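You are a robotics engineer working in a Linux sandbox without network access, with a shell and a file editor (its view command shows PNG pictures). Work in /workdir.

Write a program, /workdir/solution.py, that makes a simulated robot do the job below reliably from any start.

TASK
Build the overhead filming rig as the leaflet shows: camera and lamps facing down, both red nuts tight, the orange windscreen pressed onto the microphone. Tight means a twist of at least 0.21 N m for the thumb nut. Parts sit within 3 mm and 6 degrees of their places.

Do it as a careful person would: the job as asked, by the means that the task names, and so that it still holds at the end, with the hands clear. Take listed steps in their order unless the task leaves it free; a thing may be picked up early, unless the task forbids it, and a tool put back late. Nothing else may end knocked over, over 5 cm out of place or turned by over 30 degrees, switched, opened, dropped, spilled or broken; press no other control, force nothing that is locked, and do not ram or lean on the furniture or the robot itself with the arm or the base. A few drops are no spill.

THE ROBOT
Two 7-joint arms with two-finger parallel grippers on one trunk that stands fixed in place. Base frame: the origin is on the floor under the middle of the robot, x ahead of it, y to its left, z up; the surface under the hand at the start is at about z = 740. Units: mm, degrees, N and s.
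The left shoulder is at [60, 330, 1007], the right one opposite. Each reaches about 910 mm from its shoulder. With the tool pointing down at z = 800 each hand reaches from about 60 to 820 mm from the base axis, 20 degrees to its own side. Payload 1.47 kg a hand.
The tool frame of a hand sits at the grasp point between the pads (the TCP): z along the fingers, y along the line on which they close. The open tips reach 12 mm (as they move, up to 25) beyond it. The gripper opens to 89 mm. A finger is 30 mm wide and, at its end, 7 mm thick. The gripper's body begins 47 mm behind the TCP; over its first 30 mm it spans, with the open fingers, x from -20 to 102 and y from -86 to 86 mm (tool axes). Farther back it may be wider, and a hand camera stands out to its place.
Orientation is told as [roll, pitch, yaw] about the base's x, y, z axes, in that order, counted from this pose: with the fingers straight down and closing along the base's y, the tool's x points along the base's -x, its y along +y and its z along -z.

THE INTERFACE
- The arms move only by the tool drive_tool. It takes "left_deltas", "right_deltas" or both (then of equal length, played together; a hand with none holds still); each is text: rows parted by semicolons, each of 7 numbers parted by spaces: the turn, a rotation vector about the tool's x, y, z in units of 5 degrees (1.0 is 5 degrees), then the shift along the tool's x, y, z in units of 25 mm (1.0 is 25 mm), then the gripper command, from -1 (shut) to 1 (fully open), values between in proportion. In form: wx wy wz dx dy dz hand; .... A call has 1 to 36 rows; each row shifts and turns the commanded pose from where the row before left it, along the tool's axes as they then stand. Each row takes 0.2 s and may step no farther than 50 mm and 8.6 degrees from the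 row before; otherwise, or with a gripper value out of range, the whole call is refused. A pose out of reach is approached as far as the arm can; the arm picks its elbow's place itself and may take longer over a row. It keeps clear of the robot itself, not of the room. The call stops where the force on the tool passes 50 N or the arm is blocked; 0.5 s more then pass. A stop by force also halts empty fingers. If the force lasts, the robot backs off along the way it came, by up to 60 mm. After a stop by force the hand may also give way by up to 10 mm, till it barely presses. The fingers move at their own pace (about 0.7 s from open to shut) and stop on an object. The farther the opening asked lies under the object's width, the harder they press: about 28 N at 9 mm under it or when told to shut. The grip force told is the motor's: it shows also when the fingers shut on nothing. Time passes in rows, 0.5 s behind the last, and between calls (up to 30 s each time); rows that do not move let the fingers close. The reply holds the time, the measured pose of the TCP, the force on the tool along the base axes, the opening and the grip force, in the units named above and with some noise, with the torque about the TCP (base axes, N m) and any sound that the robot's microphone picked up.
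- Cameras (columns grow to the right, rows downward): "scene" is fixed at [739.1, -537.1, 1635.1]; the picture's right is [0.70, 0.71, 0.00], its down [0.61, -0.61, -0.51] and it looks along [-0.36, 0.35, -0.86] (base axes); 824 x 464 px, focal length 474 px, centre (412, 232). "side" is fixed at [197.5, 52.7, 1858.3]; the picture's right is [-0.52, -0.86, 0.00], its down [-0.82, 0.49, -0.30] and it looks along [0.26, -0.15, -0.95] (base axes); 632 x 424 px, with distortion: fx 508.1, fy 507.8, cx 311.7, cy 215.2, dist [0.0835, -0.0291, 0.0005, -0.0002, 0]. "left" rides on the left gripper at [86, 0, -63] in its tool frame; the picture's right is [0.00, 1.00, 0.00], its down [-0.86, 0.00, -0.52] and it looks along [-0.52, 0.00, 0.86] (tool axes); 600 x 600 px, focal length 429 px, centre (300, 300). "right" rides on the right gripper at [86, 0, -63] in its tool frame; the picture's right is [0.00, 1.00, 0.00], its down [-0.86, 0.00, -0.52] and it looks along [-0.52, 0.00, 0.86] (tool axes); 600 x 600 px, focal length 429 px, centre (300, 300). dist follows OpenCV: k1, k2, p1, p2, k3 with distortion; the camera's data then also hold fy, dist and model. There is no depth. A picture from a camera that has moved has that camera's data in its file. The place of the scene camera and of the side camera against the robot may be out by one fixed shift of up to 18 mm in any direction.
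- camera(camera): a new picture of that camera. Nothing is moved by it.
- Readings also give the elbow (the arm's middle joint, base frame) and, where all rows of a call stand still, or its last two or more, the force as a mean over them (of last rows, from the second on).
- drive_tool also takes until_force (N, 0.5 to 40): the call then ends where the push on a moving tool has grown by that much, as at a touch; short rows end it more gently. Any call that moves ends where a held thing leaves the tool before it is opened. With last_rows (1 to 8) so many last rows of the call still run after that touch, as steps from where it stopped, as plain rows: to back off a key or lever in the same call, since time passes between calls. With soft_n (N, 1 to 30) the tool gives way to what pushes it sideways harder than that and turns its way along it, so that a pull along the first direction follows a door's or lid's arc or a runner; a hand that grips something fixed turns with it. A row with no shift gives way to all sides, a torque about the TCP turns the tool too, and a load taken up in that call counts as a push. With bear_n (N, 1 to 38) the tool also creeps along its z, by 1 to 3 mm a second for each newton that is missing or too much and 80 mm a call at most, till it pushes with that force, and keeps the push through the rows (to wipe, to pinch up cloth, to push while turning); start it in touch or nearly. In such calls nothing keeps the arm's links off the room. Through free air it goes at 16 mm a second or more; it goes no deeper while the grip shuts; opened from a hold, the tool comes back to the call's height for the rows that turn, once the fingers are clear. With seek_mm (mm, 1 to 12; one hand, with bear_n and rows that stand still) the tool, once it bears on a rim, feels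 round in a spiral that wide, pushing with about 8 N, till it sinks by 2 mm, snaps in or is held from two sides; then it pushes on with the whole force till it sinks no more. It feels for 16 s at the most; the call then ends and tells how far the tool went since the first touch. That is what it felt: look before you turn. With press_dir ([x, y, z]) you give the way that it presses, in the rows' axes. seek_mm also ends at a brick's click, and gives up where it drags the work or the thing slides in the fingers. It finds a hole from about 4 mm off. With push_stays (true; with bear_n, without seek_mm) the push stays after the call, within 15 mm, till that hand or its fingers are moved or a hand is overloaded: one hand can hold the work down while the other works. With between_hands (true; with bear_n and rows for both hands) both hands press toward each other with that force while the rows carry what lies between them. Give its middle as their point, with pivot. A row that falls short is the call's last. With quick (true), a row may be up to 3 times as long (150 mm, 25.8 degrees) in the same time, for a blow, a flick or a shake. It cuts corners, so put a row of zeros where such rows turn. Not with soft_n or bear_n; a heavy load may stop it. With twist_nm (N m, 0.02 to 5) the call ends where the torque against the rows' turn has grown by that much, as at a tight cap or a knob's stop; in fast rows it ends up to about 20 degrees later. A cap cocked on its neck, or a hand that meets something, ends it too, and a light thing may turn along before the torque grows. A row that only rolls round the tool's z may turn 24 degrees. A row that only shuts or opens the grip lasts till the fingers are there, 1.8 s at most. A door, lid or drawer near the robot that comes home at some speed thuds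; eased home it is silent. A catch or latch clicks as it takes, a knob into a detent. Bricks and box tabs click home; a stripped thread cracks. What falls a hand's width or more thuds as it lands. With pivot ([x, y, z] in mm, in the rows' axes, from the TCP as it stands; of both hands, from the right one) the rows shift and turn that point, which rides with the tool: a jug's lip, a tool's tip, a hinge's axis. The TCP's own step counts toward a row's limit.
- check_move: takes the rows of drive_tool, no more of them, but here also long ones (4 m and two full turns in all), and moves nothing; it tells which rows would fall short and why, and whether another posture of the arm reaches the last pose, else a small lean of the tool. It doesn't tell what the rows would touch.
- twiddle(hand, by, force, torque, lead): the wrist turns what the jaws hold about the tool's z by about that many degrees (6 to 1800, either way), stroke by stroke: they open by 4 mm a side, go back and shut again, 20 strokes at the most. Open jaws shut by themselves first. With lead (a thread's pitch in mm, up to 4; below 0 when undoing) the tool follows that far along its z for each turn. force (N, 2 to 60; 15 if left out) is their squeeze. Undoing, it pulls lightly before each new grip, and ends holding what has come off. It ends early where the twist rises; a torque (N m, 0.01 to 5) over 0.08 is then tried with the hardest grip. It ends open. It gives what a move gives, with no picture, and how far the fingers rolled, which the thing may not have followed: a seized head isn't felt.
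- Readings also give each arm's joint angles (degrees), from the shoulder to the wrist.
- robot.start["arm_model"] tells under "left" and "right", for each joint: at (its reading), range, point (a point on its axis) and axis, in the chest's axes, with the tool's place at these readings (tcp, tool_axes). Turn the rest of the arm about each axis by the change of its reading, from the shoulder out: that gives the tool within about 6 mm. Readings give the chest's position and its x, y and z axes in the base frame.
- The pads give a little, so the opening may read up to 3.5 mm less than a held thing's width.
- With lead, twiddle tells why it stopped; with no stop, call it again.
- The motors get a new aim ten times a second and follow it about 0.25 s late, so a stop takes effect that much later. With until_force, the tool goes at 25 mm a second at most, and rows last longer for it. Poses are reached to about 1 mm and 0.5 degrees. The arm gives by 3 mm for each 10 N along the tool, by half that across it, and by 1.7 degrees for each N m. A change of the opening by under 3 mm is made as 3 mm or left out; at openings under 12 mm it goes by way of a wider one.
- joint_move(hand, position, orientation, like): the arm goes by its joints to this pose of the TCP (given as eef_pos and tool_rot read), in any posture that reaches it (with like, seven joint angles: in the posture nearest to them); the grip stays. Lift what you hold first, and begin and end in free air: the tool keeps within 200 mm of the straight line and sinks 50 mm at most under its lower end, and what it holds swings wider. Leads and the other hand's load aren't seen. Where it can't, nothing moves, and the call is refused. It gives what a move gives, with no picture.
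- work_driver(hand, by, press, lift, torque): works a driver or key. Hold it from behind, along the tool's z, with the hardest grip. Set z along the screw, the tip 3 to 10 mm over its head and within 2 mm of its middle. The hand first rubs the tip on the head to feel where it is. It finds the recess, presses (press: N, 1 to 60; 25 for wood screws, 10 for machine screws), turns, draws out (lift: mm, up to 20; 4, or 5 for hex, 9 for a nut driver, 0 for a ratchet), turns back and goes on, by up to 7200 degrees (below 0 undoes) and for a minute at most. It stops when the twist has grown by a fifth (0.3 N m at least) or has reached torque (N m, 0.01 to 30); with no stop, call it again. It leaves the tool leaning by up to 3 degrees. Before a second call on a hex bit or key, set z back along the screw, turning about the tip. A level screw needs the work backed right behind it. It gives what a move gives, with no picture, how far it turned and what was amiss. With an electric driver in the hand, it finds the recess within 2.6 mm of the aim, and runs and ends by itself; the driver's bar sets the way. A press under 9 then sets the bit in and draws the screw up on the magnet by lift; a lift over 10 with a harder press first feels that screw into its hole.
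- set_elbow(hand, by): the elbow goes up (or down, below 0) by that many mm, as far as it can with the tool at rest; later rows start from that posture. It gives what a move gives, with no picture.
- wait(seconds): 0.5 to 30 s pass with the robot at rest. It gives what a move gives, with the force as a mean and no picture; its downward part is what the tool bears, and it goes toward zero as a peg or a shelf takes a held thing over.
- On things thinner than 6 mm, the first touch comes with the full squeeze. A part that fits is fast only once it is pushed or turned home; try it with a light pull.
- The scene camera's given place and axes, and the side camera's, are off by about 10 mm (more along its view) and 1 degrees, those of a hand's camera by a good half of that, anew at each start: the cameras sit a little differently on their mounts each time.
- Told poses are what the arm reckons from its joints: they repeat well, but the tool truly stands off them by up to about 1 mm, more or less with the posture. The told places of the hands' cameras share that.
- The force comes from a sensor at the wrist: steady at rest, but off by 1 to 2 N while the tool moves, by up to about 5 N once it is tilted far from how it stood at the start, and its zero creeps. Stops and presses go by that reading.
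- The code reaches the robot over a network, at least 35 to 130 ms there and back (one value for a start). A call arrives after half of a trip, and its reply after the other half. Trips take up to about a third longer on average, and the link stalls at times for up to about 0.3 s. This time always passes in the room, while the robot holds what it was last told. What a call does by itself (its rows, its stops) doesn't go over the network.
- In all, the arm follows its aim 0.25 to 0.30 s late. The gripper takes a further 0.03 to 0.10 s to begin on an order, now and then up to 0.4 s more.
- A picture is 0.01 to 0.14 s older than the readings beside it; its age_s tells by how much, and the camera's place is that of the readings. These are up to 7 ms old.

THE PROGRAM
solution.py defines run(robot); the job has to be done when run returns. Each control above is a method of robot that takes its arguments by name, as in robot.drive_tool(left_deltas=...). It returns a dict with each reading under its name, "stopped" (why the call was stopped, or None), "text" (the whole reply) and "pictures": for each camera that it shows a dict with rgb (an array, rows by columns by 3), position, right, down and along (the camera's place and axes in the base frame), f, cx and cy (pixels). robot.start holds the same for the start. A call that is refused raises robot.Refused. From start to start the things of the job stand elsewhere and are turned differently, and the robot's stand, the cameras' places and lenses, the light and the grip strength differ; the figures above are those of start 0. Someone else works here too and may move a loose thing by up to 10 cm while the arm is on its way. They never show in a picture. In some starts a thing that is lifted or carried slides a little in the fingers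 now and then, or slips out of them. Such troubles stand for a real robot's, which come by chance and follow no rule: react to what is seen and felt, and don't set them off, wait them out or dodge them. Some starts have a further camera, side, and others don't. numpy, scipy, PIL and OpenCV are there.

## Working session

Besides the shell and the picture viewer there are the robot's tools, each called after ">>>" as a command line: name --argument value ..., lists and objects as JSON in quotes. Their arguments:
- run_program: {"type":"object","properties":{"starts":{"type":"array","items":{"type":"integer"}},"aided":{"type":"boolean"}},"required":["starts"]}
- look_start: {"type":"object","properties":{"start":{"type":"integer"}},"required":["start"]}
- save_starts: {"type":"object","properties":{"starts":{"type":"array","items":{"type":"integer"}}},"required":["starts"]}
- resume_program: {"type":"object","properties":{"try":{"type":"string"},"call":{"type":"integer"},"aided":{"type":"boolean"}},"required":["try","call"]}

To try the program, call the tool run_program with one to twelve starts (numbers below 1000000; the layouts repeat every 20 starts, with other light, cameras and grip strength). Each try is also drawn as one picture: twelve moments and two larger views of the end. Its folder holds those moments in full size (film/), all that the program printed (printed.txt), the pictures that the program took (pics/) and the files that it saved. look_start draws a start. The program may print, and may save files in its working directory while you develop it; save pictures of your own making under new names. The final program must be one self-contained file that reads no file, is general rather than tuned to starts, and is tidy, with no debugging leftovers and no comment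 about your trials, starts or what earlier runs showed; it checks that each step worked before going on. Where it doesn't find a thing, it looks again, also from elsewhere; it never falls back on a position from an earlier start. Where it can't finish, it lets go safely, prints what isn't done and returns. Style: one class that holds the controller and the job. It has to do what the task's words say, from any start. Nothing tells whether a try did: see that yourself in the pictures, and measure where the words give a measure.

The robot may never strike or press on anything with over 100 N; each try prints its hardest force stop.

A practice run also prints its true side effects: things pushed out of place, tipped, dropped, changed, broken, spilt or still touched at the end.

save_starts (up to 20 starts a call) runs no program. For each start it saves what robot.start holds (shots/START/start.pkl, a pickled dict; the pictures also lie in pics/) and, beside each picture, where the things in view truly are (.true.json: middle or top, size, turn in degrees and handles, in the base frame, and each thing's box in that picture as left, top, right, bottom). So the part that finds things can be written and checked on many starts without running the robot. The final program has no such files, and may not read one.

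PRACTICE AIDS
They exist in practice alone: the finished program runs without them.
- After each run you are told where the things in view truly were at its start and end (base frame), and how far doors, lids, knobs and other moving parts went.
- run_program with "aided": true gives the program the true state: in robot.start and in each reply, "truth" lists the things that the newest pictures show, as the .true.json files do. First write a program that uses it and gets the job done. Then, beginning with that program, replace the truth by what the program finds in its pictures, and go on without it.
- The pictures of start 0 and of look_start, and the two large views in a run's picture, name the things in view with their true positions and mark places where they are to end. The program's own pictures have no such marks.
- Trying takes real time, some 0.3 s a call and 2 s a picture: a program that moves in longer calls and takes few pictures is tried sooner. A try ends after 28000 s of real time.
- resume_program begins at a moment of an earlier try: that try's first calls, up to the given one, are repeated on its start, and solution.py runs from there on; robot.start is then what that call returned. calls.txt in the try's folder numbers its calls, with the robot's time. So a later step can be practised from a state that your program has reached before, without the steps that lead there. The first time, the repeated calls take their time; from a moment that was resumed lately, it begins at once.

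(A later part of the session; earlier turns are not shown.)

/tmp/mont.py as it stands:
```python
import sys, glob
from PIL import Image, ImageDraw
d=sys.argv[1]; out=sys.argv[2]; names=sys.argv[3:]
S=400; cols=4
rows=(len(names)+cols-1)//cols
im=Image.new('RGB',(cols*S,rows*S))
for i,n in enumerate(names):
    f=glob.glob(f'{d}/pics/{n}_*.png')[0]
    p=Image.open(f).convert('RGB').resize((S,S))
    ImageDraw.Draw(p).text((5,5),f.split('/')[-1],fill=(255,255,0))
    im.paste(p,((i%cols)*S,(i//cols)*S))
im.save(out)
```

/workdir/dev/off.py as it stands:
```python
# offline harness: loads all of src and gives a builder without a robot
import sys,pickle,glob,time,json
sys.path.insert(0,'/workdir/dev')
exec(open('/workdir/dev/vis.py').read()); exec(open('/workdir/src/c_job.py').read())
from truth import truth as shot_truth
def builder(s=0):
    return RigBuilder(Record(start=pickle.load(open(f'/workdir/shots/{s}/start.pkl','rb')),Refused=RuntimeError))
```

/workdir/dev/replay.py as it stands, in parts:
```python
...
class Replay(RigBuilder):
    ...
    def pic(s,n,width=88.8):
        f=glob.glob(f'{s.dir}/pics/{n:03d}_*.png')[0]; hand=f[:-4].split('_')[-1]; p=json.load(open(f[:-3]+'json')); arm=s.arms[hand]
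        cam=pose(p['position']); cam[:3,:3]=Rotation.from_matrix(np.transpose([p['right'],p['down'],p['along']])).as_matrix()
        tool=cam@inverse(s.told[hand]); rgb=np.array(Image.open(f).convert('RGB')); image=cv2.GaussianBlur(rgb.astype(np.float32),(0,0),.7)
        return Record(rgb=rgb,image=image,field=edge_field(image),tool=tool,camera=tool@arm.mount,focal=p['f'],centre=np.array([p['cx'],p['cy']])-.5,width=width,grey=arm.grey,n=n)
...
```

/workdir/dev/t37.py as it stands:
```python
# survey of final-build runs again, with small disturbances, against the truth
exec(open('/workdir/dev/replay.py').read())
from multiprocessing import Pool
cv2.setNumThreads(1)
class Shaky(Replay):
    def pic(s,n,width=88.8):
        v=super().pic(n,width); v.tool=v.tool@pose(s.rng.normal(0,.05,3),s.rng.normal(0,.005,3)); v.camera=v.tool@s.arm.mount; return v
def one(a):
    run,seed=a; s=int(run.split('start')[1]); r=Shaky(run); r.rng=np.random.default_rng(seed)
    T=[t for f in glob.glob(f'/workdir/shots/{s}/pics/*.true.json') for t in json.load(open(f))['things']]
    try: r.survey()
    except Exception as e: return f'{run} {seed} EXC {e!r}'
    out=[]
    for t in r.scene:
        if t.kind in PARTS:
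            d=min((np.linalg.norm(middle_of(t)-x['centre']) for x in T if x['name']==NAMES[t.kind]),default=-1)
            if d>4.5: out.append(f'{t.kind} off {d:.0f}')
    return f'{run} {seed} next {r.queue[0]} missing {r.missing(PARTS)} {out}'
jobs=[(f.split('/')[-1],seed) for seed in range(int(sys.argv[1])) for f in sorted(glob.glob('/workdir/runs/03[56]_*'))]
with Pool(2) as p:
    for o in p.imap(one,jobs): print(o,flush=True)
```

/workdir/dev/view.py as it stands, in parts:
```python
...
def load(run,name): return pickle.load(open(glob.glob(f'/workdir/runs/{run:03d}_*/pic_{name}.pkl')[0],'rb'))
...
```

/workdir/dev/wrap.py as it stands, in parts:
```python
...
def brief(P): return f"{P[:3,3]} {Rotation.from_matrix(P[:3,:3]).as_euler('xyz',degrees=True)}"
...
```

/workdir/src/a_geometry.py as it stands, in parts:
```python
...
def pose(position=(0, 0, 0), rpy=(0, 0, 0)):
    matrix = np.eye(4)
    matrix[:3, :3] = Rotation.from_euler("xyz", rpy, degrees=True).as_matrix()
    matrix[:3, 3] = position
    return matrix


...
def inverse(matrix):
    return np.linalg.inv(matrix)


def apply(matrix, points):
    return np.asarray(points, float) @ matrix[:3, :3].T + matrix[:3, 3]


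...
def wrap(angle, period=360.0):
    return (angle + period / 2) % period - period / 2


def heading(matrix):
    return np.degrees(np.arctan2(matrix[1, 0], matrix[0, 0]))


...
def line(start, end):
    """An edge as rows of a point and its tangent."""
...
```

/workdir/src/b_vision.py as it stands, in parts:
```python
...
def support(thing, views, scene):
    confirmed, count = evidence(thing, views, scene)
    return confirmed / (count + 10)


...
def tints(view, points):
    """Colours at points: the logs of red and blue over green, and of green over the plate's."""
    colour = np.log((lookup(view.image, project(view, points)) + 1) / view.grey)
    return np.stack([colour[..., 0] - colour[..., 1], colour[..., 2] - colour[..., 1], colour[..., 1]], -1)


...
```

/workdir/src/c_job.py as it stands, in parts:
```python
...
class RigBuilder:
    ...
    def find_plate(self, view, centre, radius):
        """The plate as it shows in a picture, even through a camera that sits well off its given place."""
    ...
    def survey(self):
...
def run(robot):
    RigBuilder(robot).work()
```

>>> run_program --starts '[409,416,418,410,401,402,404,405,407,408,412,415]'

```text
start 409: the program ran to its end; ended at 904 s after 585 calls; force stops 0; side effects: none; picture: runs/046_start409/film.png
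truly, at the start (base frame, mm): filming plate middle [444.0, 19.0, 764.0], turned -88.0 degrees; camera bridge middle [467.0, 441.0, 762.0], turned -157.0 degrees; square post middle [525.0, 301.0, 833.0], turned -92.0 degrees; lamp diffuser middle [403.0, -218.0, 756.0], turned -90.0 degrees; puck lamp middle [508.0, -218.0, 764.0], turned -90.0 degrees; square post middle [522.0, 236.0, 833.0], turned -92.0 degrees; lamp diffuser middle [403.0, -293.0, 756.0], turned -90.0 degrees; puck lamp middle [508.0, -293.0, 764.0], turned -90.0 degrees; video camera middle [303.0, -238.0, 765.0], turned -90.0 degrees; camera battery middle [303.0, -353.0, 759.0], turned -90.0 degrees; sound recorder middle [456.0, -368.0, 770.0], turned 0.0 degrees; microphone middle [433.0, 239.0, 784.0], turned -92.0 degrees; thumb nut middle [301.0, 315.0, 752.0], turned -92.0 degrees; thumb nut middle [298.0, 247.0, 752.0], turned -92.0 degrees; microphone windscreen middle [385.0, 307.0, 761.0], turned -92.0 degrees; camera tray middle [408.0, -293.0, 748.0], turned -90.0 degrees
truly, at the end (base frame, mm): filming plate middle [444.0, 19.0, 764.0], turned -88.0 degrees; camera bridge middle [469.0, 20.0, 924.0], turned -88.0 degrees; square post middle [465.0, 145.0, 845.0], turned -180.0 degrees; lamp diffuser middle [471.0, -50.0, 920.0], turned -103.0 degrees; puck lamp middle [472.0, -50.0, 937.0], turned 17.0 degrees; square post middle [472.0, -105.0, 845.0], turned 0.0 degrees; lamp diffuser middle [467.0, 90.0, 920.0], turned -58.0 degrees; puck lamp middle [468.0, 90.0, 937.0], turned -57.0 degrees; video camera middle [469.0, 19.0, 933.0], turned -88.0 degrees; camera battery middle [469.0, 19.0, 957.0], turned -88.0 degrees; sound recorder middle [371.0, 112.0, 782.0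], turned 91.0 degrees; microphone middle [376.0, -83.0, 796.0], turned -177.0 degrees; thumb nut middle [465.0, 145.0, 932.0], turned -80.0 degrees; thumb nut middle [472.0, -105.0, 932.0], turned -79.0 degrees; microphone windscreen middle [376.0, -83.0, 836.0], turned 60.0 degrees; frame tray middle [416.0, 325.0, 754.0], turned -92.0 degrees
The rig is built.

start 416: the program ran to its end; ended at 884 s after 591 calls; force stops 0; side effects: none; picture: runs/046_start416/film.png
truly, at the start (base frame, mm): filming plate middle [512.0, 66.0, 764.0], turned -86.0 degrees; camera bridge middle [508.0, 504.0, 763.0], turned 179.0 degrees; square post middle [560.0, 378.0, 833.0], turned -82.0 degrees; lamp diffuser middle [453.0, -168.0, 756.0], turned -90.0 degrees; puck lamp middle [558.0, -168.0, 764.0], turned -90.0 degrees; square post middle [569.0, 314.0, 833.0], turned -82.0 degrees; lamp diffuser middle [453.0, -243.0, 756.0], turned -90.0 degrees; puck lamp middle [558.0, -243.0, 764.0], turned -90.0 degrees; video camera middle [353.0, -188.0, 765.0], turned -90.0 degrees; camera battery middle [353.0, -303.0, 759.0], turned -90.0 degrees; sound recorder middle [506.0, -318.0, 770.0], turned 0.0 degrees; microphone middle [480.0, 301.0, 784.0], turned -82.0 degrees; thumb nut middle [336.0, 351.0, 752.0], turned -82.0 degrees; thumb nut middle [346.0, 284.0, 752.0], turned -82.0 degrees; microphone windscreen middle [421.0, 358.0, 761.0], turned -82.0 degrees; camera tray middle [458.0, -243.0, 748.0], turned -90.0 degrees
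truly, at the end (base frame, mm): filming plate middle [512.0, 66.0, 764.0], turned -86.0 degrees; camera bridge middle [537.0, 68.0, 924.0], turned 94.0 degrees; square post middle [528.0, 193.0, 845.0], turned -178.0 degrees; lamp diffuser middle [542.0, -2.0, 920.0], turned 139.0 degrees; puck lamp middle [543.0, -2.0, 937.0], turned -130.0 degrees; square post middle [545.0, -56.0, 845.0], turned -177.0 degrees; lamp diffuser middle [532.0, 138.0, 920.0], turned -116.0 degrees; puck lamp middle [532.0, 138.0, 937.0], turned -161.0 degrees; video camera middle [537.0, 67.0, 933.0], turned -86.0 degrees; camera battery middle [537.0, 67.0, 957.0], turned -85.0 degrees; sound recorder middle [436.0, 156.0, 782.0], turned 94.0 degrees; microphone middle [449.0, -38.0, 796.0], turned -26.0 degrees; thumb nut middle [528.0, 193.0, 932.0], turned -53.0 degrees; thumb nut middle [545.0, -56.0, 932.0], turned -158.0 degrees; microphone windscreen middle [449.0, -38.0, 836.0], turned -47.0 degrees; frame tray middle [448.0, 382.0, 754.0], turned -82.0 degrees
The rig is built.

start 418: the program ran to its end; ended at 1021 s after 676 calls; force stops 0; side effects: none; picture: runs/046_start418/film.png
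truly, at the start (base frame, mm): filming plate middle [652.0, 74.0, 764.0], turned 7.0 degrees; camera bridge middle [575.0, 453.0, 763.0], turned 178.0 degrees; square post middle [727.0, 320.0, 833.0], turned -90.0 degrees; lamp diffuser middle [594.0, -254.0, 756.0], turned -88.0 degrees; puck lamp middle [698.0, -250.0, 764.0], turned -88.0 degrees; square post middle [727.0, 255.0, 833.0], turned -90.0 degrees; lamp diffuser middle [596.0, -329.0, 756.0], turned -88.0 degrees; puck lamp middle [701.0, -325.0, 764.0], turned -88.0 degrees; video camera middle [494.0, -277.0, 765.0], turned -88.0 degrees; camera battery middle [498.0, -392.0, 759.0], turned -88.0 degrees; sound recorder middle [651.0, -402.0, 770.0], turned 2.0 degrees; microphone middle [637.0, 256.0, 784.0], turned -90.0 degrees; thumb nut middle [502.0, 327.0, 752.0], turned -90.0 degrees; thumb nut middle [502.0, 259.0, 752.0], turned -90.0 degrees; microphone windscreen middle [587.0, 321.0, 761.0], turned -90.0 degrees; frame tray middle [617.0, 341.0, 754.0], turned -90.0 degrees
truly, at the end (base frame, mm): filming plate middle [652.0, 74.0, 764.0], turned 7.0 degrees; camera bridge middle [650.0, 99.0, 924.0], turned 7.0 degrees; square post middle [525.0, 83.0, 845.0], turned -174.0 degrees; lamp diffuser middle [720.0, 108.0, 920.0], turned -7.0 degrees; puck lamp middle [721.0, 109.0, 937.0], turned -7.0 degrees; square post middle [773.0, 114.0, 845.0], turned -84.0 degrees; lamp diffuser middle [581.0, 90.0, 920.0], turned -111.0 degrees; puck lamp middle [581.0, 91.0, 937.0], turned 38.0 degrees; video camera middle [650.0, 99.0, 933.0], turned -172.0 degrees; camera battery middle [650.0, 99.0, 957.0], turned 7.0 degrees; sound recorder middle [567.0, -7.0, 782.0], turned 7.0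 degrees; microphone middle [760.0, 17.0, 796.0], turned -156.0 degrees; thumb nut middle [525.0, 83.0, 932.0], turned -71.0 degrees; thumb nut middle [773.0, 114.0, 932.0], turned -43.0 degrees; microphone windscreen middle [760.0, 17.0, 837.0], turned 171.0 degrees; camera tray middle [601.0, -328.0, 748.0], turned -88.0 degrees
The rig is built.

start 410: the program ran to its end; ended at 1075 s after 647 calls; force stops 0; side effects: none; picture: runs/046_start410/film.png
truly, at the start (base frame, mm): filming plate middle [624.0, 115.0, 764.0], turned -179.0 degrees; camera bridge middle [586.0, 502.0, 764.0], turned -9.0 degrees; square post middle [599.0, 378.0, 833.0], turned -92.0 degrees; lamp diffuser middle [487.0, -187.0, 756.0], turned -87.0 degrees; puck lamp middle [592.0, -182.0, 764.0], turned -87.0 degrees; square post middle [597.0, 313.0, 833.0], turned -92.0 degrees; lamp diffuser middle [491.0, -262.0, 756.0], turned -87.0 degrees; puck lamp middle [596.0, -257.0, 764.0], turned -87.0 degrees; video camera middle [388.0, -211.0, 765.0], turned -87.0 degrees; camera battery middle [393.0, -326.0, 759.0], turned -87.0 degrees; sound recorder middle [547.0, -334.0, 770.0], turned 3.0 degrees; microphone middle [507.0, 317.0, 784.0], turned -92.0 degrees; thumb nut middle [375.0, 392.0, 752.0], turned -92.0 degrees; thumb nut middle [372.0, 324.0, 752.0], turned -92.0 degrees; microphone windscreen middle [459.0, 384.0, 761.0], turned -92.0 degrees; camera tray middle [496.0, -262.0, 748.0], turned -87.0 degrees
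truly, at the end (base frame, mm): filming plate middle [624.0, 115.0, 764.0], turned -179.0 degrees; camera bridge middle [624.0, 90.0, 924.0], turned -178.0 degrees; square post middle [499.0, 87.0, 845.0], turned 180.0 degrees; lamp diffuser middle [694.0, 92.0, 920.0], turned -10.0 degrees; puck lamp middle [694.0, 93.0, 937.0], turned -120.0 degrees; square post middle [749.0, 92.0, 845.0], turned -90.0 degrees; lamp diffuser middle [554.0, 89.0, 920.0], turned -160.0 degrees; puck lamp middle [555.0, 89.0, 937.0], turned 110.0 degrees; video camera middle [625.0, 90.0, 933.0], turned 2.0 degrees; camera battery middle [624.0, 90.0, 957.0], turned 2.0 degrees; sound recorder middle [717.0, 187.0, 782.0], turned 2.0 degrees; microphone middle [522.0, 183.0, 796.0], turned -148.0 degrees; thumb nut middle [499.0, 87.0, 932.0], turned 175.0 degrees; thumb nut middle [749.0, 92.0, 932.0], turned -61.0 degrees; microphone windscreen middle [522.0, 183.0, 836.0], turned -166.0 degrees; frame tray middle [490.0, 402.0, 754.0], turned -92.0 degrees
The rig is built.

start 401: the program ran to its end; ended at 933 s after 622 calls; force stops 0; side effects: none; picture: runs/046_start401/film.png
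truly, at the start (base frame, mm): filming plate middle [535.0, 110.0, 764.0], turned -6.0 degrees; camera bridge middle [489.0, 567.0, 761.0], turned -40.0 degrees; square post middle [648.0, 418.0, 833.0], turned -89.0 degrees; lamp diffuser middle [544.0, -87.0, 756.0], turned -88.0 degrees; puck lamp middle [649.0, -84.0, 764.0], turned -88.0 degrees; square post middle [649.0, 353.0, 833.0], turned -89.0 degrees; lamp diffuser middle [546.0, -162.0, 756.0], turned -88.0 degrees; puck lamp middle [651.0, -159.0, 764.0], turned -88.0 degrees; video camera middle [445.0, -110.0, 765.0], turned -88.0 degrees; camera battery middle [448.0, -225.0, 759.0], turned -88.0 degrees; sound recorder middle [601.0, -235.0, 770.0], turned 2.0 degrees; microphone middle [559.0, 351.0, 784.0], turned -89.0 degrees; thumb nut middle [423.0, 418.0, 752.0], turned -89.0 degrees; thumb nut middle [424.0, 350.0, 752.0], turned -89.0 degrees; microphone windscreen middle [508.0, 415.0, 761.0], turned -89.0 degrees; camera tray middle [551.0, -162.0, 748.0], turned -88.0 degrees
truly, at the end (base frame, mm): filming plate middle [535.0, 110.0, 764.0], turned -6.0 degrees; camera bridge middle [537.0, 134.0, 924.0], turned 174.0 degrees; square post middle [413.0, 148.0, 845.0], turned 82.0 degrees; lamp diffuser middle [607.0, 126.0, 920.0], turned -154.0 degrees; puck lamp middle [608.0, 127.0, 937.0], turned -21.0 degrees; square post middle [662.0, 121.0, 845.0], turned 173.0 degrees; lamp diffuser middle [469.0, 142.0, 920.0], turned -86.0 degrees; puck lamp middle [469.0, 142.0, 937.0], turned -37.0 degrees; video camera middle [538.0, 134.0, 933.0], turned 174.0 degrees; camera battery middle [538.0, 134.0, 957.0], turned 174.0 degrees; sound recorder middle [433.0, 50.0, 782.0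], turned -6.0 degrees; microphone middle [627.0, 29.0, 796.0], turned -126.0 degrees; thumb nut middle [413.0, 148.0, 932.0], turned -159.0 degrees; thumb nut middle [662.0, 121.0, 932.0], turned -83.0 degrees; microphone windscreen middle [627.0, 29.0, 836.0], turned -139.0 degrees; frame tray middle [537.0, 436.0, 754.0], turned -89.0 degrees
Trying again, as the diffuser is no longer where it was.
The rig is built.

start 402: the program ran to its end; ended at 41 s after 20 calls; force stops 0; side effects: none; picture: runs/046_start402/film.png
truly, at the start (base frame, mm): filming plate middle [574.0, 115.0, 764.0], turned 83.0 degrees; camera bridge middle [566.0, 500.0, 764.0], turned -1.0 degrees; square post middle [675.0, 414.0, 833.0], turned -91.0 degrees; lamp diffuser middle [554.0, -131.0, 756.0], turned -91.0 degrees; puck lamp middle [659.0, -133.0, 764.0], turned -91.0 degrees; square post middle [675.0, 349.0, 833.0], turned -91.0 degrees; lamp diffuser middle [553.0, -206.0, 756.0], turned -91.0 degrees; puck lamp middle [658.0, -208.0, 764.0], turned -91.0 degrees; video camera middle [454.0, -150.0, 765.0], turned -91.0 degrees; camera battery middle [452.0, -265.0, 759.0], turned -91.0 degrees; sound recorder middle [605.0, -282.0, 770.0], turned -1.0 degrees; microphone middle [585.0, 350.0, 784.0], turned -91.0 degrees; thumb nut middle [450.0, 421.0, 752.0], turned -91.0 degrees; thumb nut middle [450.0, 353.0, 752.0], turned -91.0 degrees; microphone windscreen middle [535.0, 415.0, 761.0], turned -91.0 degrees; camera tray middle [558.0, -206.0, 748.0], turned -91.0 degrees
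truly, at the end (base frame, mm): filming plate middle [574.0, 115.0, 764.0], turned 83.0 degrees; camera bridge middle [566.0, 500.0, 764.0], turned -1.0 degrees; square post middle [675.0, 414.0, 833.0], turned -91.0 degrees; lamp diffuser middle [554.0, -131.0, 756.0], turned -91.0 degrees; puck lamp middle [659.0, -133.0, 764.0], turned -91.0 degrees; square post middle [675.0, 349.0, 833.0], turned -91.0 degrees; lamp diffuser middle [553.0, -206.0, 756.0], turned -91.0 degrees; puck lamp middle [658.0, -208.0, 764.0], turned -91.0 degrees; video camera middle [454.0, -150.0, 765.0], turned -91.0 degrees; camera battery middle [452.0, -265.0, 759.0], turned -91.0 degrees; sound recorder middle [605.0, -282.0, 770.0], turned -1.0 degrees; microphone middle [585.0, 350.0, 784.0], turned -91.0 degrees; thumb nut middle [450.0, 421.0, 752.0], turned -91.0 degrees; thumb nut middle [450.0, 353.0, 752.0], turned -91.0 degrees; microphone windscreen middle [535.0, 415.0, 761.0], turned -91.0 degrees; frame tray middle [566.0, 435.0, 754.0], turned -91.0 degrees
Stopped, as the plate is not in sight. Not fitted: 1 x bridge, 2 x post, 1 x microphone, 1 x windscreen, 2 x nut, 1 x recorder, 2 x diffuser, 2 x lamp, 1 x camera, 1 x battery.

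start 404: the program ran to its end; ended at 854 s after 567 calls; force stops 0; side effects: none; picture: runs/046_start404/film.png
truly, at the start (base frame, mm): filming plate middle [451.0, -71.0, 764.0], turned -11.0 degrees; camera bridge middle [449.0, 328.0, 764.0], turned -11.0 degrees; square post middle [565.0, 232.0, 833.0], turned -84.0 degrees; lamp diffuser middle [446.0, -269.0, 756.0], turned -91.0 degrees; puck lamp middle [551.0, -271.0, 764.0], turned -91.0 degrees; square post middle [572.0, 167.0, 833.0], turned -84.0 degrees; lamp diffuser middle [445.0, -344.0, 756.0], turned -91.0 degrees; puck lamp middle [550.0, -346.0, 764.0], turned -91.0 degrees; video camera middle [346.0, -287.0, 765.0], turned -91.0 degrees; camera battery middle [344.0, -402.0, 759.0], turned -91.0 degrees; sound recorder middle [497.0, -420.0, 770.0], turned -1.0 degrees; microphone middle [482.0, 158.0, 784.0], turned -84.0 degrees; thumb nut middle [341.0, 214.0, 752.0], turned -84.0 degrees; thumb nut middle [348.0, 146.0, 752.0], turned -84.0 degrees; microphone windscreen middle [426.0, 217.0, 761.0], turned -84.0 degrees; camera tray middle [450.0, -344.0, 748.0], turned -91.0 degrees
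truly, at the end (base frame, mm): filming plate middle [451.0, -71.0, 764.0], turned -11.0 degrees; camera bridge middle [456.0, -46.0, 924.0], turned 169.0 degrees; square post middle [333.0, -22.0, 845.0], turned -12.0 degrees; lamp diffuser middle [525.0, -60.0, 920.0], turned -138.0 degrees; puck lamp middle [526.0, -60.0, 937.0], turned 96.0 degrees; square post middle [578.0, -70.0, 845.0], turned -12.0 degrees; lamp diffuser middle [388.0, -33.0, 920.0], turned -133.0 degrees; puck lamp middle [389.0, -33.0, 937.0], turned 2.0 degrees; video camera middle [457.0, -46.0, 933.0], turned -11.0 degrees; camera battery middle [457.0, -45.0, 957.0], turned -11.0 degrees; sound recorder middle [344.0, -121.0, 782.0], turned -11.0 degrees; microphone middle [535.0, -159.0, 796.0], turned -115.0 degrees; thumb nut middle [333.0, -22.0, 932.0], turned -174.0 degrees; thumb nut middle [578.0, -70.0, 932.0], turned -145.0 degrees; microphone windscreen middle [535.0, -159.0, 836.0], turned -179.0 degrees; camera tray middle [450.0, -344.0, 748.0], turned -91.0 degrees
The rig is built.

start 405: the program ran to its end; ended at 970 s after 630 calls; force stops 0; side effects: none; picture: runs/046_start405/film.png
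truly, at the start (base frame, mm): filming plate middle [501.0, 27.0, 764.0], turned -97.0 degrees; camera bridge middle [556.0, 458.0, 761.0], turned 158.0 degrees; square post middle [605.0, 308.0, 833.0], turned -91.0 degrees; lamp diffuser middle [495.0, -235.0, 756.0], turned -87.0 degrees; puck lamp middle [600.0, -229.0, 764.0], turned -87.0 degrees; square post middle [604.0, 243.0, 833.0], turned -91.0 degrees; lamp diffuser middle [499.0, -309.0, 756.0], turned -87.0 degrees; puck lamp middle [604.0, -304.0, 764.0], turned -87.0 degrees; video camera middle [396.0, -259.0, 765.0], turned -87.0 degrees; camera battery middle [402.0, -374.0, 759.0], turned -87.0 degrees; sound recorder middle [556.0, -382.0, 770.0], turned 3.0 degrees; microphone middle [514.0, 245.0, 784.0], turned -91.0 degrees; thumb nut middle [380.0, 318.0, 752.0], turned -91.0 degrees; thumb nut middle [379.0, 250.0, 752.0], turned -91.0 degrees; microphone windscreen middle [465.0, 311.0, 761.0], turned -91.0 degrees; camera tray middle [504.0, -309.0, 748.0], turned -87.0 degrees
truly, at the end (base frame, mm): filming plate middle [501.0, 27.0, 764.0], turned -97.0 degrees; camera bridge middle [526.0, 23.0, 924.0], turned 83.0 degrees; square post middle [510.0, -100.0, 845.0], turned 171.0 degrees; lamp diffuser middle [536.0, 93.0, 920.0], turned 26.0 degrees; puck lamp middle [536.0, 93.0, 937.0], turned -34.0 degrees; square post middle [542.0, 148.0, 845.0], turned -98.0 degrees; lamp diffuser middle [517.0, -46.0, 920.0], turned 40.0 degrees; puck lamp middle [518.0, -46.0, 937.0], turned -110.0 degrees; video camera middle [526.0, 24.0, 933.0], turned -97.0 degrees; camera battery middle [526.0, 24.0, 957.0], turned 82.0 degrees; sound recorder middle [443.0, 130.0, 782.0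], turned 82.0 degrees; microphone middle [419.0, -63.0, 796.0], turned -37.0 degrees; thumb nut middle [510.0, -100.0, 932.0], turned -42.0 degrees; thumb nut middle [542.0, 148.0, 932.0], turned 4.0 degrees; microphone windscreen middle [419.0, -63.0, 836.0], turned -112.0 degrees; frame tray middle [496.0, 330.0, 754.0], turned -92.0 degrees
Trying again, as the lamp is no longer where it was.
The rig is built.

start 407: the program ran to its end; ended at 1062 s after 621 calls; force stops 0; side effects: none; picture: runs/046_start407/film.png
truly, at the start (base frame, mm): filming plate middle [448.0, 49.0, 764.0], turned -91.0 degrees; camera bridge middle [547.0, 449.0, 762.0], turned 178.0 degrees; square post middle [579.0, 351.0, 833.0], turned -100.0 degrees; lamp diffuser middle [444.0, -201.0, 756.0], turned -90.0 degrees; puck lamp middle [549.0, -201.0, 764.0], turned -90.0 degrees; square post middle [567.0, 287.0, 833.0], turned -100.0 degrees; lamp diffuser middle [444.0, -276.0, 756.0], turned -90.0 degrees; puck lamp middle [549.0, -276.0, 764.0], turned -90.0 degrees; video camera middle [344.0, -221.0, 765.0], turned -90.0 degrees; camera battery middle [344.0, -336.0, 759.0], turned -90.0 degrees; sound recorder middle [497.0, -351.0, 770.0], turned 0.0 degrees; microphone middle [478.0, 304.0, 784.0], turned -100.0 degrees; thumb nut middle [358.0, 397.0, 752.0], turned -100.0 degrees; thumb nut middle [346.0, 330.0, 752.0], turned -100.0 degrees; microphone windscreen middle [441.0, 377.0, 761.0], turned -100.0 degrees; camera tray middle [449.0, -276.0, 748.0], turned -90.0 degrees
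truly, at the end (base frame, mm): filming plate middle [448.0, 49.0, 764.0], turned -91.0 degrees; camera bridge middle [475.0, 49.0, 925.0], turned 89.0 degrees; square post middle [471.0, -76.0, 845.0], turned 178.0 degrees; lamp diffuser middle [477.0, 119.0, 921.0], turned 29.0 degrees; puck lamp middle [478.0, 119.0, 937.0], turned -31.0 degrees; square post middle [476.0, 174.0, 845.0], turned 178.0 degrees; lamp diffuser middle [474.0, -21.0, 921.0], turned -19.0 degrees; puck lamp middle [475.0, -20.0, 937.0], turned -106.0 degrees; video camera middle [476.0, 48.0, 933.0], turned -91.0 degrees; camera battery middle [477.0, 48.0, 957.0], turned -91.0 degrees; sound recorder middle [380.0, 146.0, 782.0], turned 89.0 degrees; microphone middle [376.0, -49.0, 796.0], turned -179.0 degrees; thumb nut middle [472.0, -76.0, 932.0], turned 179.0 degrees; thumb nut middle [477.0, 174.0, 932.0], turned -179.0 degrees; microphone windscreen middle [376.0, -49.0, 836.0], turned -148.0 degrees; frame tray middle [474.0, 391.0, 754.0], turned -100.0 degrees
Trying again, as the diffuser is no longer where it was.
The rig is built.

start 408: the program ran to its end; ended at 973 s after 600 calls; force stops 0; side effects: none; picture: runs/046_start408/film.png
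truly, at the start (base frame, mm): filming plate middle [629.0, -72.0, 764.0], turned -93.0 degrees; camera bridge middle [552.0, 353.0, 761.0], turned 1.0 degrees; square post middle [709.0, 211.0, 833.0], turned -89.0 degrees; lamp diffuser middle [599.0, -314.0, 756.0], turned -88.0 degrees; puck lamp middle [704.0, -312.0, 764.0], turned -88.0 degrees; square post middle [710.0, 146.0, 833.0], turned -89.0 degrees; lamp diffuser middle [601.0, -389.0, 756.0], turned -88.0 degrees; puck lamp middle [706.0, -387.0, 764.0], turned -88.0 degrees; video camera middle [499.0, -337.0, 765.0], turned -88.0 degrees; camera battery middle [502.0, -452.0, 759.0], turned -88.0 degrees; sound recorder middle [656.0, -463.0, 770.0], turned 2.0 degrees; microphone middle [620.0, 144.0, 784.0], turned -89.0 degrees; thumb nut middle [484.0, 211.0, 752.0], turned -89.0 degrees; thumb nut middle [485.0, 143.0, 752.0], turned -89.0 degrees; microphone windscreen middle [569.0, 208.0, 761.0], turned -89.0 degrees; camera tray middle [606.0, -389.0, 748.0], turned -88.0 degrees
truly, at the end (base frame, mm): filming plate middle [629.0, -73.0, 764.0], turned -93.0 degrees; camera bridge middle [654.0, -74.0, 924.0], turned -93.0 degrees; square post middle [648.0, -199.0, 845.0], turned -4.0 degrees; lamp diffuser middle [658.0, -3.0, 920.0], turned 28.0 degrees; puck lamp middle [658.0, -4.0, 937.0], turned -77.0 degrees; square post middle [660.0, 51.0, 845.0], turned -94.0 degrees; lamp diffuser middle [652.0, -144.0, 920.0], turned -76.0 degrees; puck lamp middle [652.0, -144.0, 937.0], turned -79.0 degrees; video camera middle [654.0, -73.0, 933.0], turned 87.0 degrees; camera battery middle [654.0, -73.0, 957.0], turned 88.0 degrees; sound recorder middle [564.0, 26.0, 782.0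], turned 87.0 degrees; microphone middle [554.0, -169.0, 796.0], turned -64.0 degrees; thumb nut middle [648.0, -199.0, 932.0], turned 175.0 degrees; thumb nut middle [660.0, 51.0, 932.0], turned 72.0 degrees; microphone windscreen middle [554.0, -168.0, 837.0], turned 148.0 degrees; camera tray middle [605.0, -389.0, 748.0], turned -88.0 degrees
The rig is built.

start 412: the program ran to its end; ended at 1010 s after 585 calls; force stops 0; side effects: none; picture: runs/046_start412/film.png
truly, at the start (base frame, mm): filming plate middle [585.0, -38.0, 764.0], turned -94.0 degrees; camera bridge middle [523.0, 399.0, 763.0], turned -24.0 degrees; square post middle [655.0, 263.0, 833.0], turned -92.0 degrees; lamp diffuser middle [553.0, -274.0, 756.0], turned -92.0 degrees; puck lamp middle [658.0, -278.0, 764.0], turned -92.0 degrees; square post middle [653.0, 198.0, 833.0], turned -92.0 degrees; lamp diffuser middle [550.0, -349.0, 756.0], turned -92.0 degrees; puck lamp middle [655.0, -353.0, 764.0], turned -92.0 degrees; video camera middle [453.0, -290.0, 765.0], turned -92.0 degrees; camera battery middle [448.0, -405.0, 759.0], turned -92.0 degrees; sound recorder middle [601.0, -426.0, 770.0], turned -2.0 degrees; microphone middle [563.0, 201.0, 784.0], turned -92.0 degrees; thumb nut middle [430.0, 275.0, 752.0], turned -92.0 degrees; thumb nut middle [428.0, 207.0, 752.0], turned -92.0 degrees; microphone windscreen middle [515.0, 268.0, 761.0], turned -92.0 degrees; camera tray middle [555.0, -349.0, 748.0], turned -92.0 degrees
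truly, at the end (base frame, mm): filming plate middle [585.0, -38.0, 764.0], turned -94.0 degrees; camera bridge middle [611.0, -40.0, 924.0], turned -94.0 degrees; square post middle [601.0, -164.0, 845.0], turned -6.0 degrees; lamp diffuser middle [616.0, 31.0, 920.0], turned 39.0 degrees; puck lamp middle [616.0, 31.0, 937.0], turned -128.0 degrees; square post middle [620.0, 84.0, 845.0], turned -95.0 degrees; lamp diffuser middle [606.0, -109.0, 920.0], turned -37.0 degrees; puck lamp middle [607.0, -109.0, 937.0], turned -83.0 degrees; video camera middle [611.0, -39.0, 933.0], turned -94.0 degrees; camera battery middle [611.0, -39.0, 957.0], turned 86.0 degrees; sound recorder middle [523.0, 62.0, 782.0], turned 85.0 degrees; microphone middle [508.0, -133.0, 796.0], turned -49.0 degrees; thumb nut middle [602.0, -164.0, 932.0], turned 174.0 degrees; thumb nut middle [620.0, 84.0, 932.0], turned -131.0 degrees; microphone windscreen middle [508.0, -133.0, 836.0], turned 68.0 degrees; camera tray middle [555.0, -349.0, 748.0], turned -92.0 degrees
The rig is built.

start 415: the program ran to its end; ended at 920 s after 626 calls; force stops 0; side effects: none; picture: runs/046_start415/film.png
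truly, at the start (base frame, mm): filming plate middle [550.0, 72.0, 764.0], turned 6.0 degrees; camera bridge middle [542.0, 455.0, 764.0], turned 10.0 degrees; square post middle [652.0, 335.0, 833.0], turned -97.0 degrees; lamp diffuser middle [541.0, -126.0, 756.0], turned -86.0 degrees; puck lamp middle [646.0, -119.0, 764.0], turned -86.0 degrees; square post middle [643.0, 271.0, 833.0], turned -97.0 degrees; lamp diffuser middle [546.0, -201.0, 756.0], turned -86.0 degrees; puck lamp middle [651.0, -194.0, 764.0], turned -86.0 degrees; video camera middle [443.0, -153.0, 765.0], turned -86.0 degrees; camera battery middle [451.0, -268.0, 759.0], turned -86.0 degrees; sound recorder middle [604.0, -272.0, 770.0], turned 4.0 degrees; microphone middle [554.0, 283.0, 784.0], turned -97.0 degrees; thumb nut middle [429.0, 370.0, 752.0], turned -97.0 degrees; thumb nut middle [420.0, 302.0, 752.0], turned -97.0 degrees; microphone windscreen middle [513.0, 354.0, 761.0], turned -97.0 degrees; camera tray middle [551.0, -201.0, 748.0], turned -86.0 degrees
truly, at the end (base frame, mm): filming plate middle [550.0, 72.0, 764.0], turned 6.0 degrees; camera bridge middle [548.0, 97.0, 924.0], turned -174.0 degrees; square post middle [423.0, 83.0, 845.0], turned 95.0 degrees; lamp diffuser middle [618.0, 105.0, 920.0], turned 10.0 degrees; puck lamp middle [618.0, 106.0, 937.0], turned -112.0 degrees; square post middle [671.0, 111.0, 845.0], turned -175.0 degrees; lamp diffuser middle [478.0, 90.0, 920.0], turned 10.0 degrees; puck lamp middle [479.0, 90.0, 937.0], turned 9.0 degrees; video camera middle [548.0, 98.0, 933.0], turned -174.0 degrees; camera battery middle [548.0, 98.0, 957.0], turned -174.0 degrees; sound recorder middle [464.0, -8.0, 782.0], turned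 7.0 degrees; microphone middle [657.0, 14.0, 796.0], turned -111.0 degrees; thumb nut middle [423.0, 83.0, 932.0], turned -80.0 degrees; thumb nut middle [671.0, 111.0, 932.0], turned -19.0 degrees; microphone windscreen middle [657.0, 14.0, 836.0], turned -85.0 degrees; frame tray middle [545.0, 370.0, 754.0], turned -97.0 degrees
The rig is built.
```

```bash
cd /workdir; ls runs/046_start402/pics | grep png; python3 /tmp/mont.py runs/046_start402 v/m402.png $(ls runs/046_start402/pics | grep png | grep -v ^000 | cut -c1-3); cat /tmp/t37.txt | awk '{$1=substr($1,10)}1' | tr '\n' ';'
```

```text
000_left.png
000_right.png
000_scene.png
000_side.png
011_left.png
014_left.png
018_left.png
022_left.png
200 0 next 67 missing {} [];201 0 next 66 missing {} [];202 0 EXC Setback('the plate is not in sight');203 0 next 66 missing {} [];204 0 next 67 missing {} ['lamp off 5'];205 0 next 64 missing {} [];206 0 next 67 missing {} [];207 0 next 65 missing {} [];208 0 next 67 missing {} [];209 0 EXC Setback('the plate is not in sight');210 0 next 67 missing {} [];211 0 next 63 missing {} [];212 0 next 67 missing {} [];213 0 next 65 missing {} [];214 0 next 65 missing {} [];215 0 next 66 missing {} [];216 0 next 66 missing {} ['lamp off 5'];217 0 next 68 missing {} [];218 0 next 68 missing {} [];219 0 next 66 missing {} [];200 1 next 67 missing {} [];201 1 next 66 missing {} [];202 1 next 65 missing {} [];203 1 next 66 missing {} [];204 1 next 67 missing {} [];205 1 next 64 missing {} [];206 1 next 67 missing {} [];207 1 next 65 missing {} [];208 1 next 67 missing {} [];209 1 EXC Setback('the plate is not in sight');210 1 next 67 missing {} [];211 1 next 63 missing {} [];212 1 next 67 missing {} [];213 1 next 65 missing {} [];214 1 next 65 missing {} [];215 1 next 66 missing {} [];216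 1 next 66 missing {} ['lamp off 5'];217 1 next 68 missing {} [];218 1 next 68 missing {} [];219 1 next 66 missing {} [];
```

View /workdir/v/m402.png

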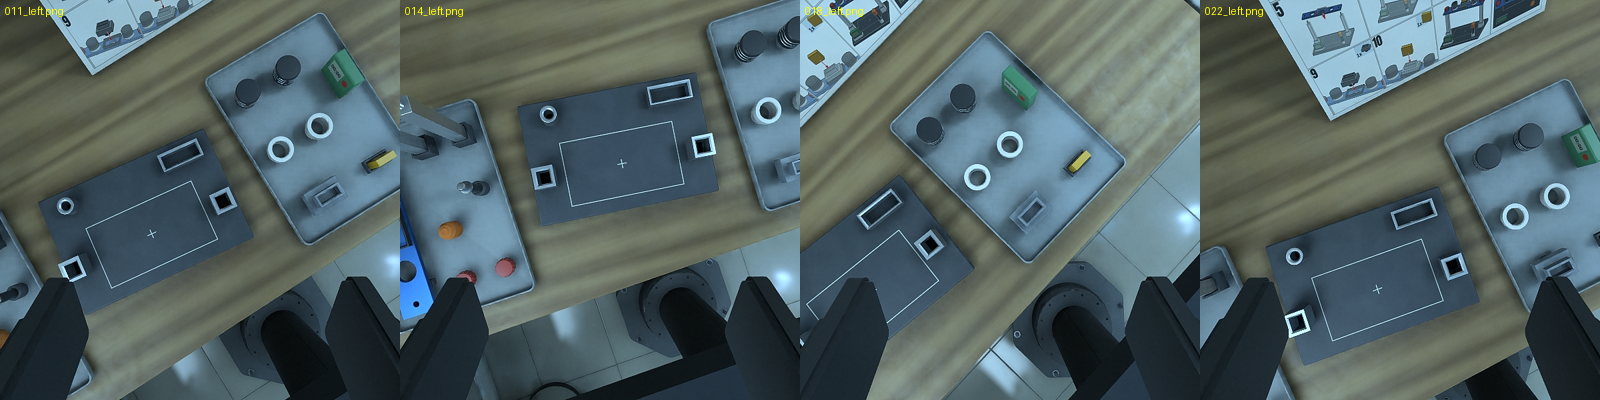

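>>> save_starts --starts '[402]'

```text
shots/402: start.pkl, pics/000_scene.true.json, pics/000_right.true.json, pics/000_left.true.json, pics/000_side.true.json
```

```bash
cd /workdir; cat > dev/t38.py <<'EOF'
exec(open('/workdir/dev/replay.py').read())
from multiprocessing import Pool
cv2.setNumThreads(1)
def one(run):
    s=int(run.split('start')[1]); r=Replay(run)
    T=[t for f in glob.glob(f'/workdir/shots/{s}/pics/*.true.json') for t in json.load(open(f))['things'] if t['name']=='filming plate'][0]
    P=pose((*T['centre'][:2],756),(0,0,T['yaw'])); out=f'{run}'
    for n in r.queue[:4]+[x for x in r.queue if glob.glob(f'{r.dir}/pics/{x:03d}_right.png')][:3]:
        v=r.pic(n); t=np.median(tints(v,apply(P,line((-60,50,0),(60,50,0))[:,:3])),0)[:2]
        p=r.find_plate(v,np.array([530,20,740.]) if n==r.queue[0] else apply(P,(0,15,0)),220 if n==r.queue[0] else 50)
        out+=f" | {np.linalg.norm(t-(.02,-.05)):.2f} "+(f"s{support(p,[v],[]):.2f}"+('' if np.linalg.norm((p.pose-P)[:2,3])<25 and abs(wrap(heading(p.pose)-heading(P)))<5 else ' WRONG') if p else 'NONE')
    return out
runs=['046_start402']+[f.split('/')[-1] for f in sorted(glob.glob('/workdir/runs/03[56]_*'))]
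with Pool(2) as p:
    for o in p.imap(one,runs): print(o,flush=True)
EOF
OMP_NUM_THREADS=1 python3 dev/t38.py
```

```text
046_start402 | 0.41 NONE | 0.41 NONE | 0.40 NONE | 0.40 NONE
035_start200 | 0.14 s0.96 | 0.13 s0.97 | 0.13 s0.97 | 0.13 s0.97 | 0.09 s0.97 | 0.10 s0.97 | 0.09 s0.97
035_start201 | 0.05 s0.97 | 0.07 s0.97 | 0.05 s0.97 | 0.06 s0.97 | 0.07 s0.96 | 0.07 s0.97 | 0.07 s0.97
035_start202 | 0.12 s0.97 | 0.14 s0.97 | 0.12 s0.97 | 0.12 s0.97 | 0.05 s0.97 | 0.05 s0.97 | 0.05 s0.97
035_start203 | 0.06 s0.96 | 0.06 s0.97 | 0.06 s0.97 | 0.06 s0.95 | 0.06 s0.96 | 0.04 s0.97 | 0.05 s0.97
035_start204 | 0.10 s0.91 | 0.10 s0.97 | 0.08 s0.97 | 0.09 s0.97 | 0.05 s0.97 | 0.05 s0.97 | 0.05 s0.97
035_start205 | 0.06 s0.97 | 0.06 s0.97 | 0.06 s0.97 | 0.06 s0.95 | 0.09 s0.97 | 0.08 s0.97 | 0.08 s0.97
035_start206 | 0.05 s0.97 | 0.06 s0.97 | 0.04 s0.97 | 0.05 s0.96 | 0.10 s0.97 | 0.08 s0.97 | 0.07 s0.94
035_start207 | 0.09 s0.97 | 0.09 s0.97 | 0.08 s0.97 | 0.09 s0.97 | 0.08 s0.97 | 0.07 s0.97 | 0.08 s0.97
035_start208 | 0.06 s0.97 | 0.08 s0.97 | 0.07 s0.97 | 0.06 s0.97 | 0.09 s0.97 | 0.09 s0.97 | 0.09 s0.97
035_start209 | 0.07 s0.91 | 0.08 s0.93 | 0.07 s0.97 | 0.08 s0.92 | 0.05 s0.97 | 0.04 s0.97 | 0.05 s0.97
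036_start210 | 0.08 s0.95 | 0.07 s0.97 | 0.07 s0.97 | 0.08 s0.95 | 0.08 s0.97 | 0.06 s0.97 | 0.06 s0.97
036_start211 | 0.05 s0.97 | 0.04 s0.97 | 0.04 s0.97 | 0.04 s0.97 | 0.05 s0.97 | 0.03 s0.97 | 0.04 s0.97
036_start212 | 0.07 s0.97 | 0.07 s0.97 | 0.07 s0.97 | 0.08 s0.97 | 0.05 s0.97 | 0.05 s0.97 | 0.04 s0.97
036_start213 | 0.12 s0.97 | 0.12 s0.97 | 0.11 s0.97 | 0.11 s0.96 | 0.07 s0.96 | 0.08 s0.97 | 0.08 s0.96
036_start214 | 0.06 s0.97 | 0.06 s0.97 | 0.05 s0.97 | 0.06 s0.97 | 0.04 s0.97 | 0.03 s0.97 | 0.04 s0.97
036_start215 | 0.09 s0.96 | 0.10 s0.97 | 0.09 s0.97 | 0.10 s0.97 | 0.08 s0.96 | 0.08 s0.96 | 0.07 s0.96
036_start216 | 0.08 s0.97 | 0.08 s0.97 | 0.08 s0.97 | 0.07 s0.97 | 0.12 s0.97 | 0.11 s0.97 | 0.11 s0.97
036_start217 | 0.12 s0.97 | 0.12 s0.97 | 0.12 s0.97 | 0.12 s0.94 | 0.10 s0.97 | 0.10 s0.97 | 0.09 s0.97
036_start218 | 0.11 s0.97 | 0.11 s0.97 | 0.10 s0.97 | 0.11 s0.97 | 0.11 s0.97 | 0.10 s0.97 | 0.10 s0.96
036_start219 | 0.05 s0.97 | 0.06 s0.95 | 0.06 s0.97 | 0.06 s0.97 | 0.10 s0.97 | 0.10 s0.97 | 0.09 s0.97
```

```bash
cd /workdir; cat > dev/t39.py <<'EOF'
exec(open('/workdir/dev/t37.py').read().split('def one')[0])
class R(Shaky):
    def find_plate(s,v,c,rad):
        p=super().find_plate(v,c,rad); print('  find',v.n,c,p and (brief(p.pose),round(heading(p.pose)),round(support(p,[v],[]),2))); return p
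    def calibrate(s,h):
        try: super().calibrate(h); print('  cal ok',(inverse(s.told[s.arm.hand])@s.arm.mount)[:3,3])
        except Setback as e: print('  cal',e); raise SystemExit
_he=hand_eye
def hand_eye(st,fi,*a):
    r=_he(st,fi,*a); print('    miss',round(r[2],2),[len(x.points) for x in st+fi]); return r
for run,seed in (('035_start202',0),('035_start209',0),('035_start209',1)):
    r=R(run); r.rng=np.random.default_rng(seed); print(run,seed)
    try: r.survey()
    except SystemExit: pass
EOF
OMP_NUM_THREADS=1 python3 dev/t39.py; cat > dev/t40.py <<'EOF'
import glob,json,numpy as np
from PIL import Image
out=[]
for d in sorted(glob.glob('/workdir/runs/0[2-4]*')+glob.glob('/workdir/shots/*')):
    for h in ('left','right'):
        f=f'{d}/pics/000_{h}.png'
        try: im=np.array(Image.open(f).convert('RGB')).astype(float)
        except Exception: continue
        m=im[:400].reshape(-1,3).mean(0); out.append((d.split('/')[-1].split('start')[-1],h,np.log(m[0]/m[1]),np.log(m[2]/m[1]),m[1]))
seen={(o[0],o[1]):o for o in out}; L=list(seen.values()); A=np.array([o[2:] for o in L]); print(len(L),np.percentile(A,[0,2,10,50,90,98,100],axis=0).round(2))
for k in (2,3,4):
    S=sorted(L,key=lambda o:o[k]); print([(o[0],o[1][0],round(o[k],2)) for o in S[:5]+S[-5:]])
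EOF
python3 dev/t40.py | sed 's/np.float64//g'
```

```text
035_start202 0
  find 10 [530.  20. 740.] ('[572.19 115.92 749.96] lean 1', 82, np.float64(0.97))
  find 14 [557.33 117.93 756.  ] ('[574.22 116.26 750.21] lean 0', 82, np.float64(0.97))
  find 18 [557.33 117.93 756.  ] ('[571.02 116.42 750.74] lean 1', 82, np.float64(0.97))
  find 21 [557.33 117.93 756.  ] ('[573.21 114.35 749.76] lean 1', 82, np.float64(0.97))
    miss 0.05 [122, 122, 122]
    miss 0.09 [122, 122, 122, 50, 50, 44]
    miss 0.09 [122, 122, 122, 50, 49, 45]
    miss 0.09 [122, 122, 122, 50, 49, 45]
  cal ok [ 1.03  0.8  -4.93]
  find 65 [559.08 117.14 754.93] None
  cal the plate is no longer where it was
035_start209 0
  find 10 [530.  20. 740.] ('[449.08  28.14 747.3 ] lean 1', -88, np.float64(0.91))
  find 14 [464.07  28.55 756.  ] ('[452.97  15.36 747.57] lean 1', -88, np.float64(0.93))
  find 18 [464.07  28.55 756.  ] ('[447.31  28.26 747.92] lean 1', -89, np.float64(0.97))
  find 22 [464.07  28.55 756.  ] ('[440.67  27.21 747.58] lean 1', -88, np.float64(0.92))
    miss 0.03 [122, 122, 122]
    miss 0.06 [122, 122, 122, 47, 42, 49]
    miss 0.05 [122, 122, 122, 45, 43, 49]
    miss 0.05 [122, 122, 122, 45, 43, 50]
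  cal ok [ 7.18  2.84 -9.02]
  find 65 [459.23  19.51 756.44] None
  cal the plate is no longer where it was
035_start209 1
  find 10 [530.  20. 740.] ('[449.07  28.04 747.32] lean 1', -88, np.float64(0.91))
  find 14 [464.07  28.45 756.  ] ('[453.03  15.37 747.48] lean 1', -88, np.float64(0.93))
  find 18 [464.07  28.45 756.  ] ('[447.4   28.22 747.89] lean 1', -89, np.float64(0.97))
  find 22 [464.07  28.45 756.  ] ('[440.65  27.25 747.55] lean 1', -88, np.float64(0.92))
    miss 0.04 [122, 122, 122]
    miss 0.07 [122, 122, 122, 45, 42, 49]
    miss 0.07 [122, 122, 122, 45, 43, 49]
    miss 0.07 [122, 122, 122, 45, 43, 49]
  cal ok [ 7.16  2.84 -9.02]
  find 65 [459.26  19.5  756.33] None
  cal the plate is no longer where it was
268 [[-2.0000e-01 -2.5000e-01  5.7830e+01]
 [ 4.0000e-02 -2.2000e-01  7.4210e+01]
 [ 6.0000e-02 -1.9000e-01  8.4180e+01]
 [ 1.0000e-01 -1.5000e-01  9.5110e+01]
 [ 1.5000e-01 -1.1000e-01  1.1043e+02]
 [ 1.7000e-01 -8.0000e-02  1.2188e+02]
 [ 2.2000e-01  6.0000e-02  1.3425e+02]]
[('402', 'l', (-0.2)), ('22', 'r', (0.02)), ('102', 'r', (0.03)), ('12', 'r', (0.03)), ('20', 'l', (0.04)), ('211', 'l', (0.18)), ('35', 'r', (0.19)), ('23', 'l', (0.21)), ('11', 'l', (0.22)), ('5', 'r', (0.22))]
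[('5', 'r', (-0.25)), ('23', 'l', (-0.25)), ('10', 'l', (-0.25)), ('11', 'l', (-0.24)), ('203', 'l', (-0.24)), ('22', 'r', (-0.08)), ('408', 'l', (-0.07)), ('13', 'l', (-0.05)), ('123401', 'l', (-0.01)), ('402', 'l', (0.06))]
[('116', 'l', (57.83)), ('34', 'l', (58.41)), ('377714', 'l', (70.58)), ('47', 'l', (73.53)), ('24', 'l', (74.14)), ('316', 'r', (122.48)), ('250006', 'r', (122.71)), ('313', 'l', (122.91)), ('1', 'r', (122.99)), ('17', 'r', (134.25))]
```

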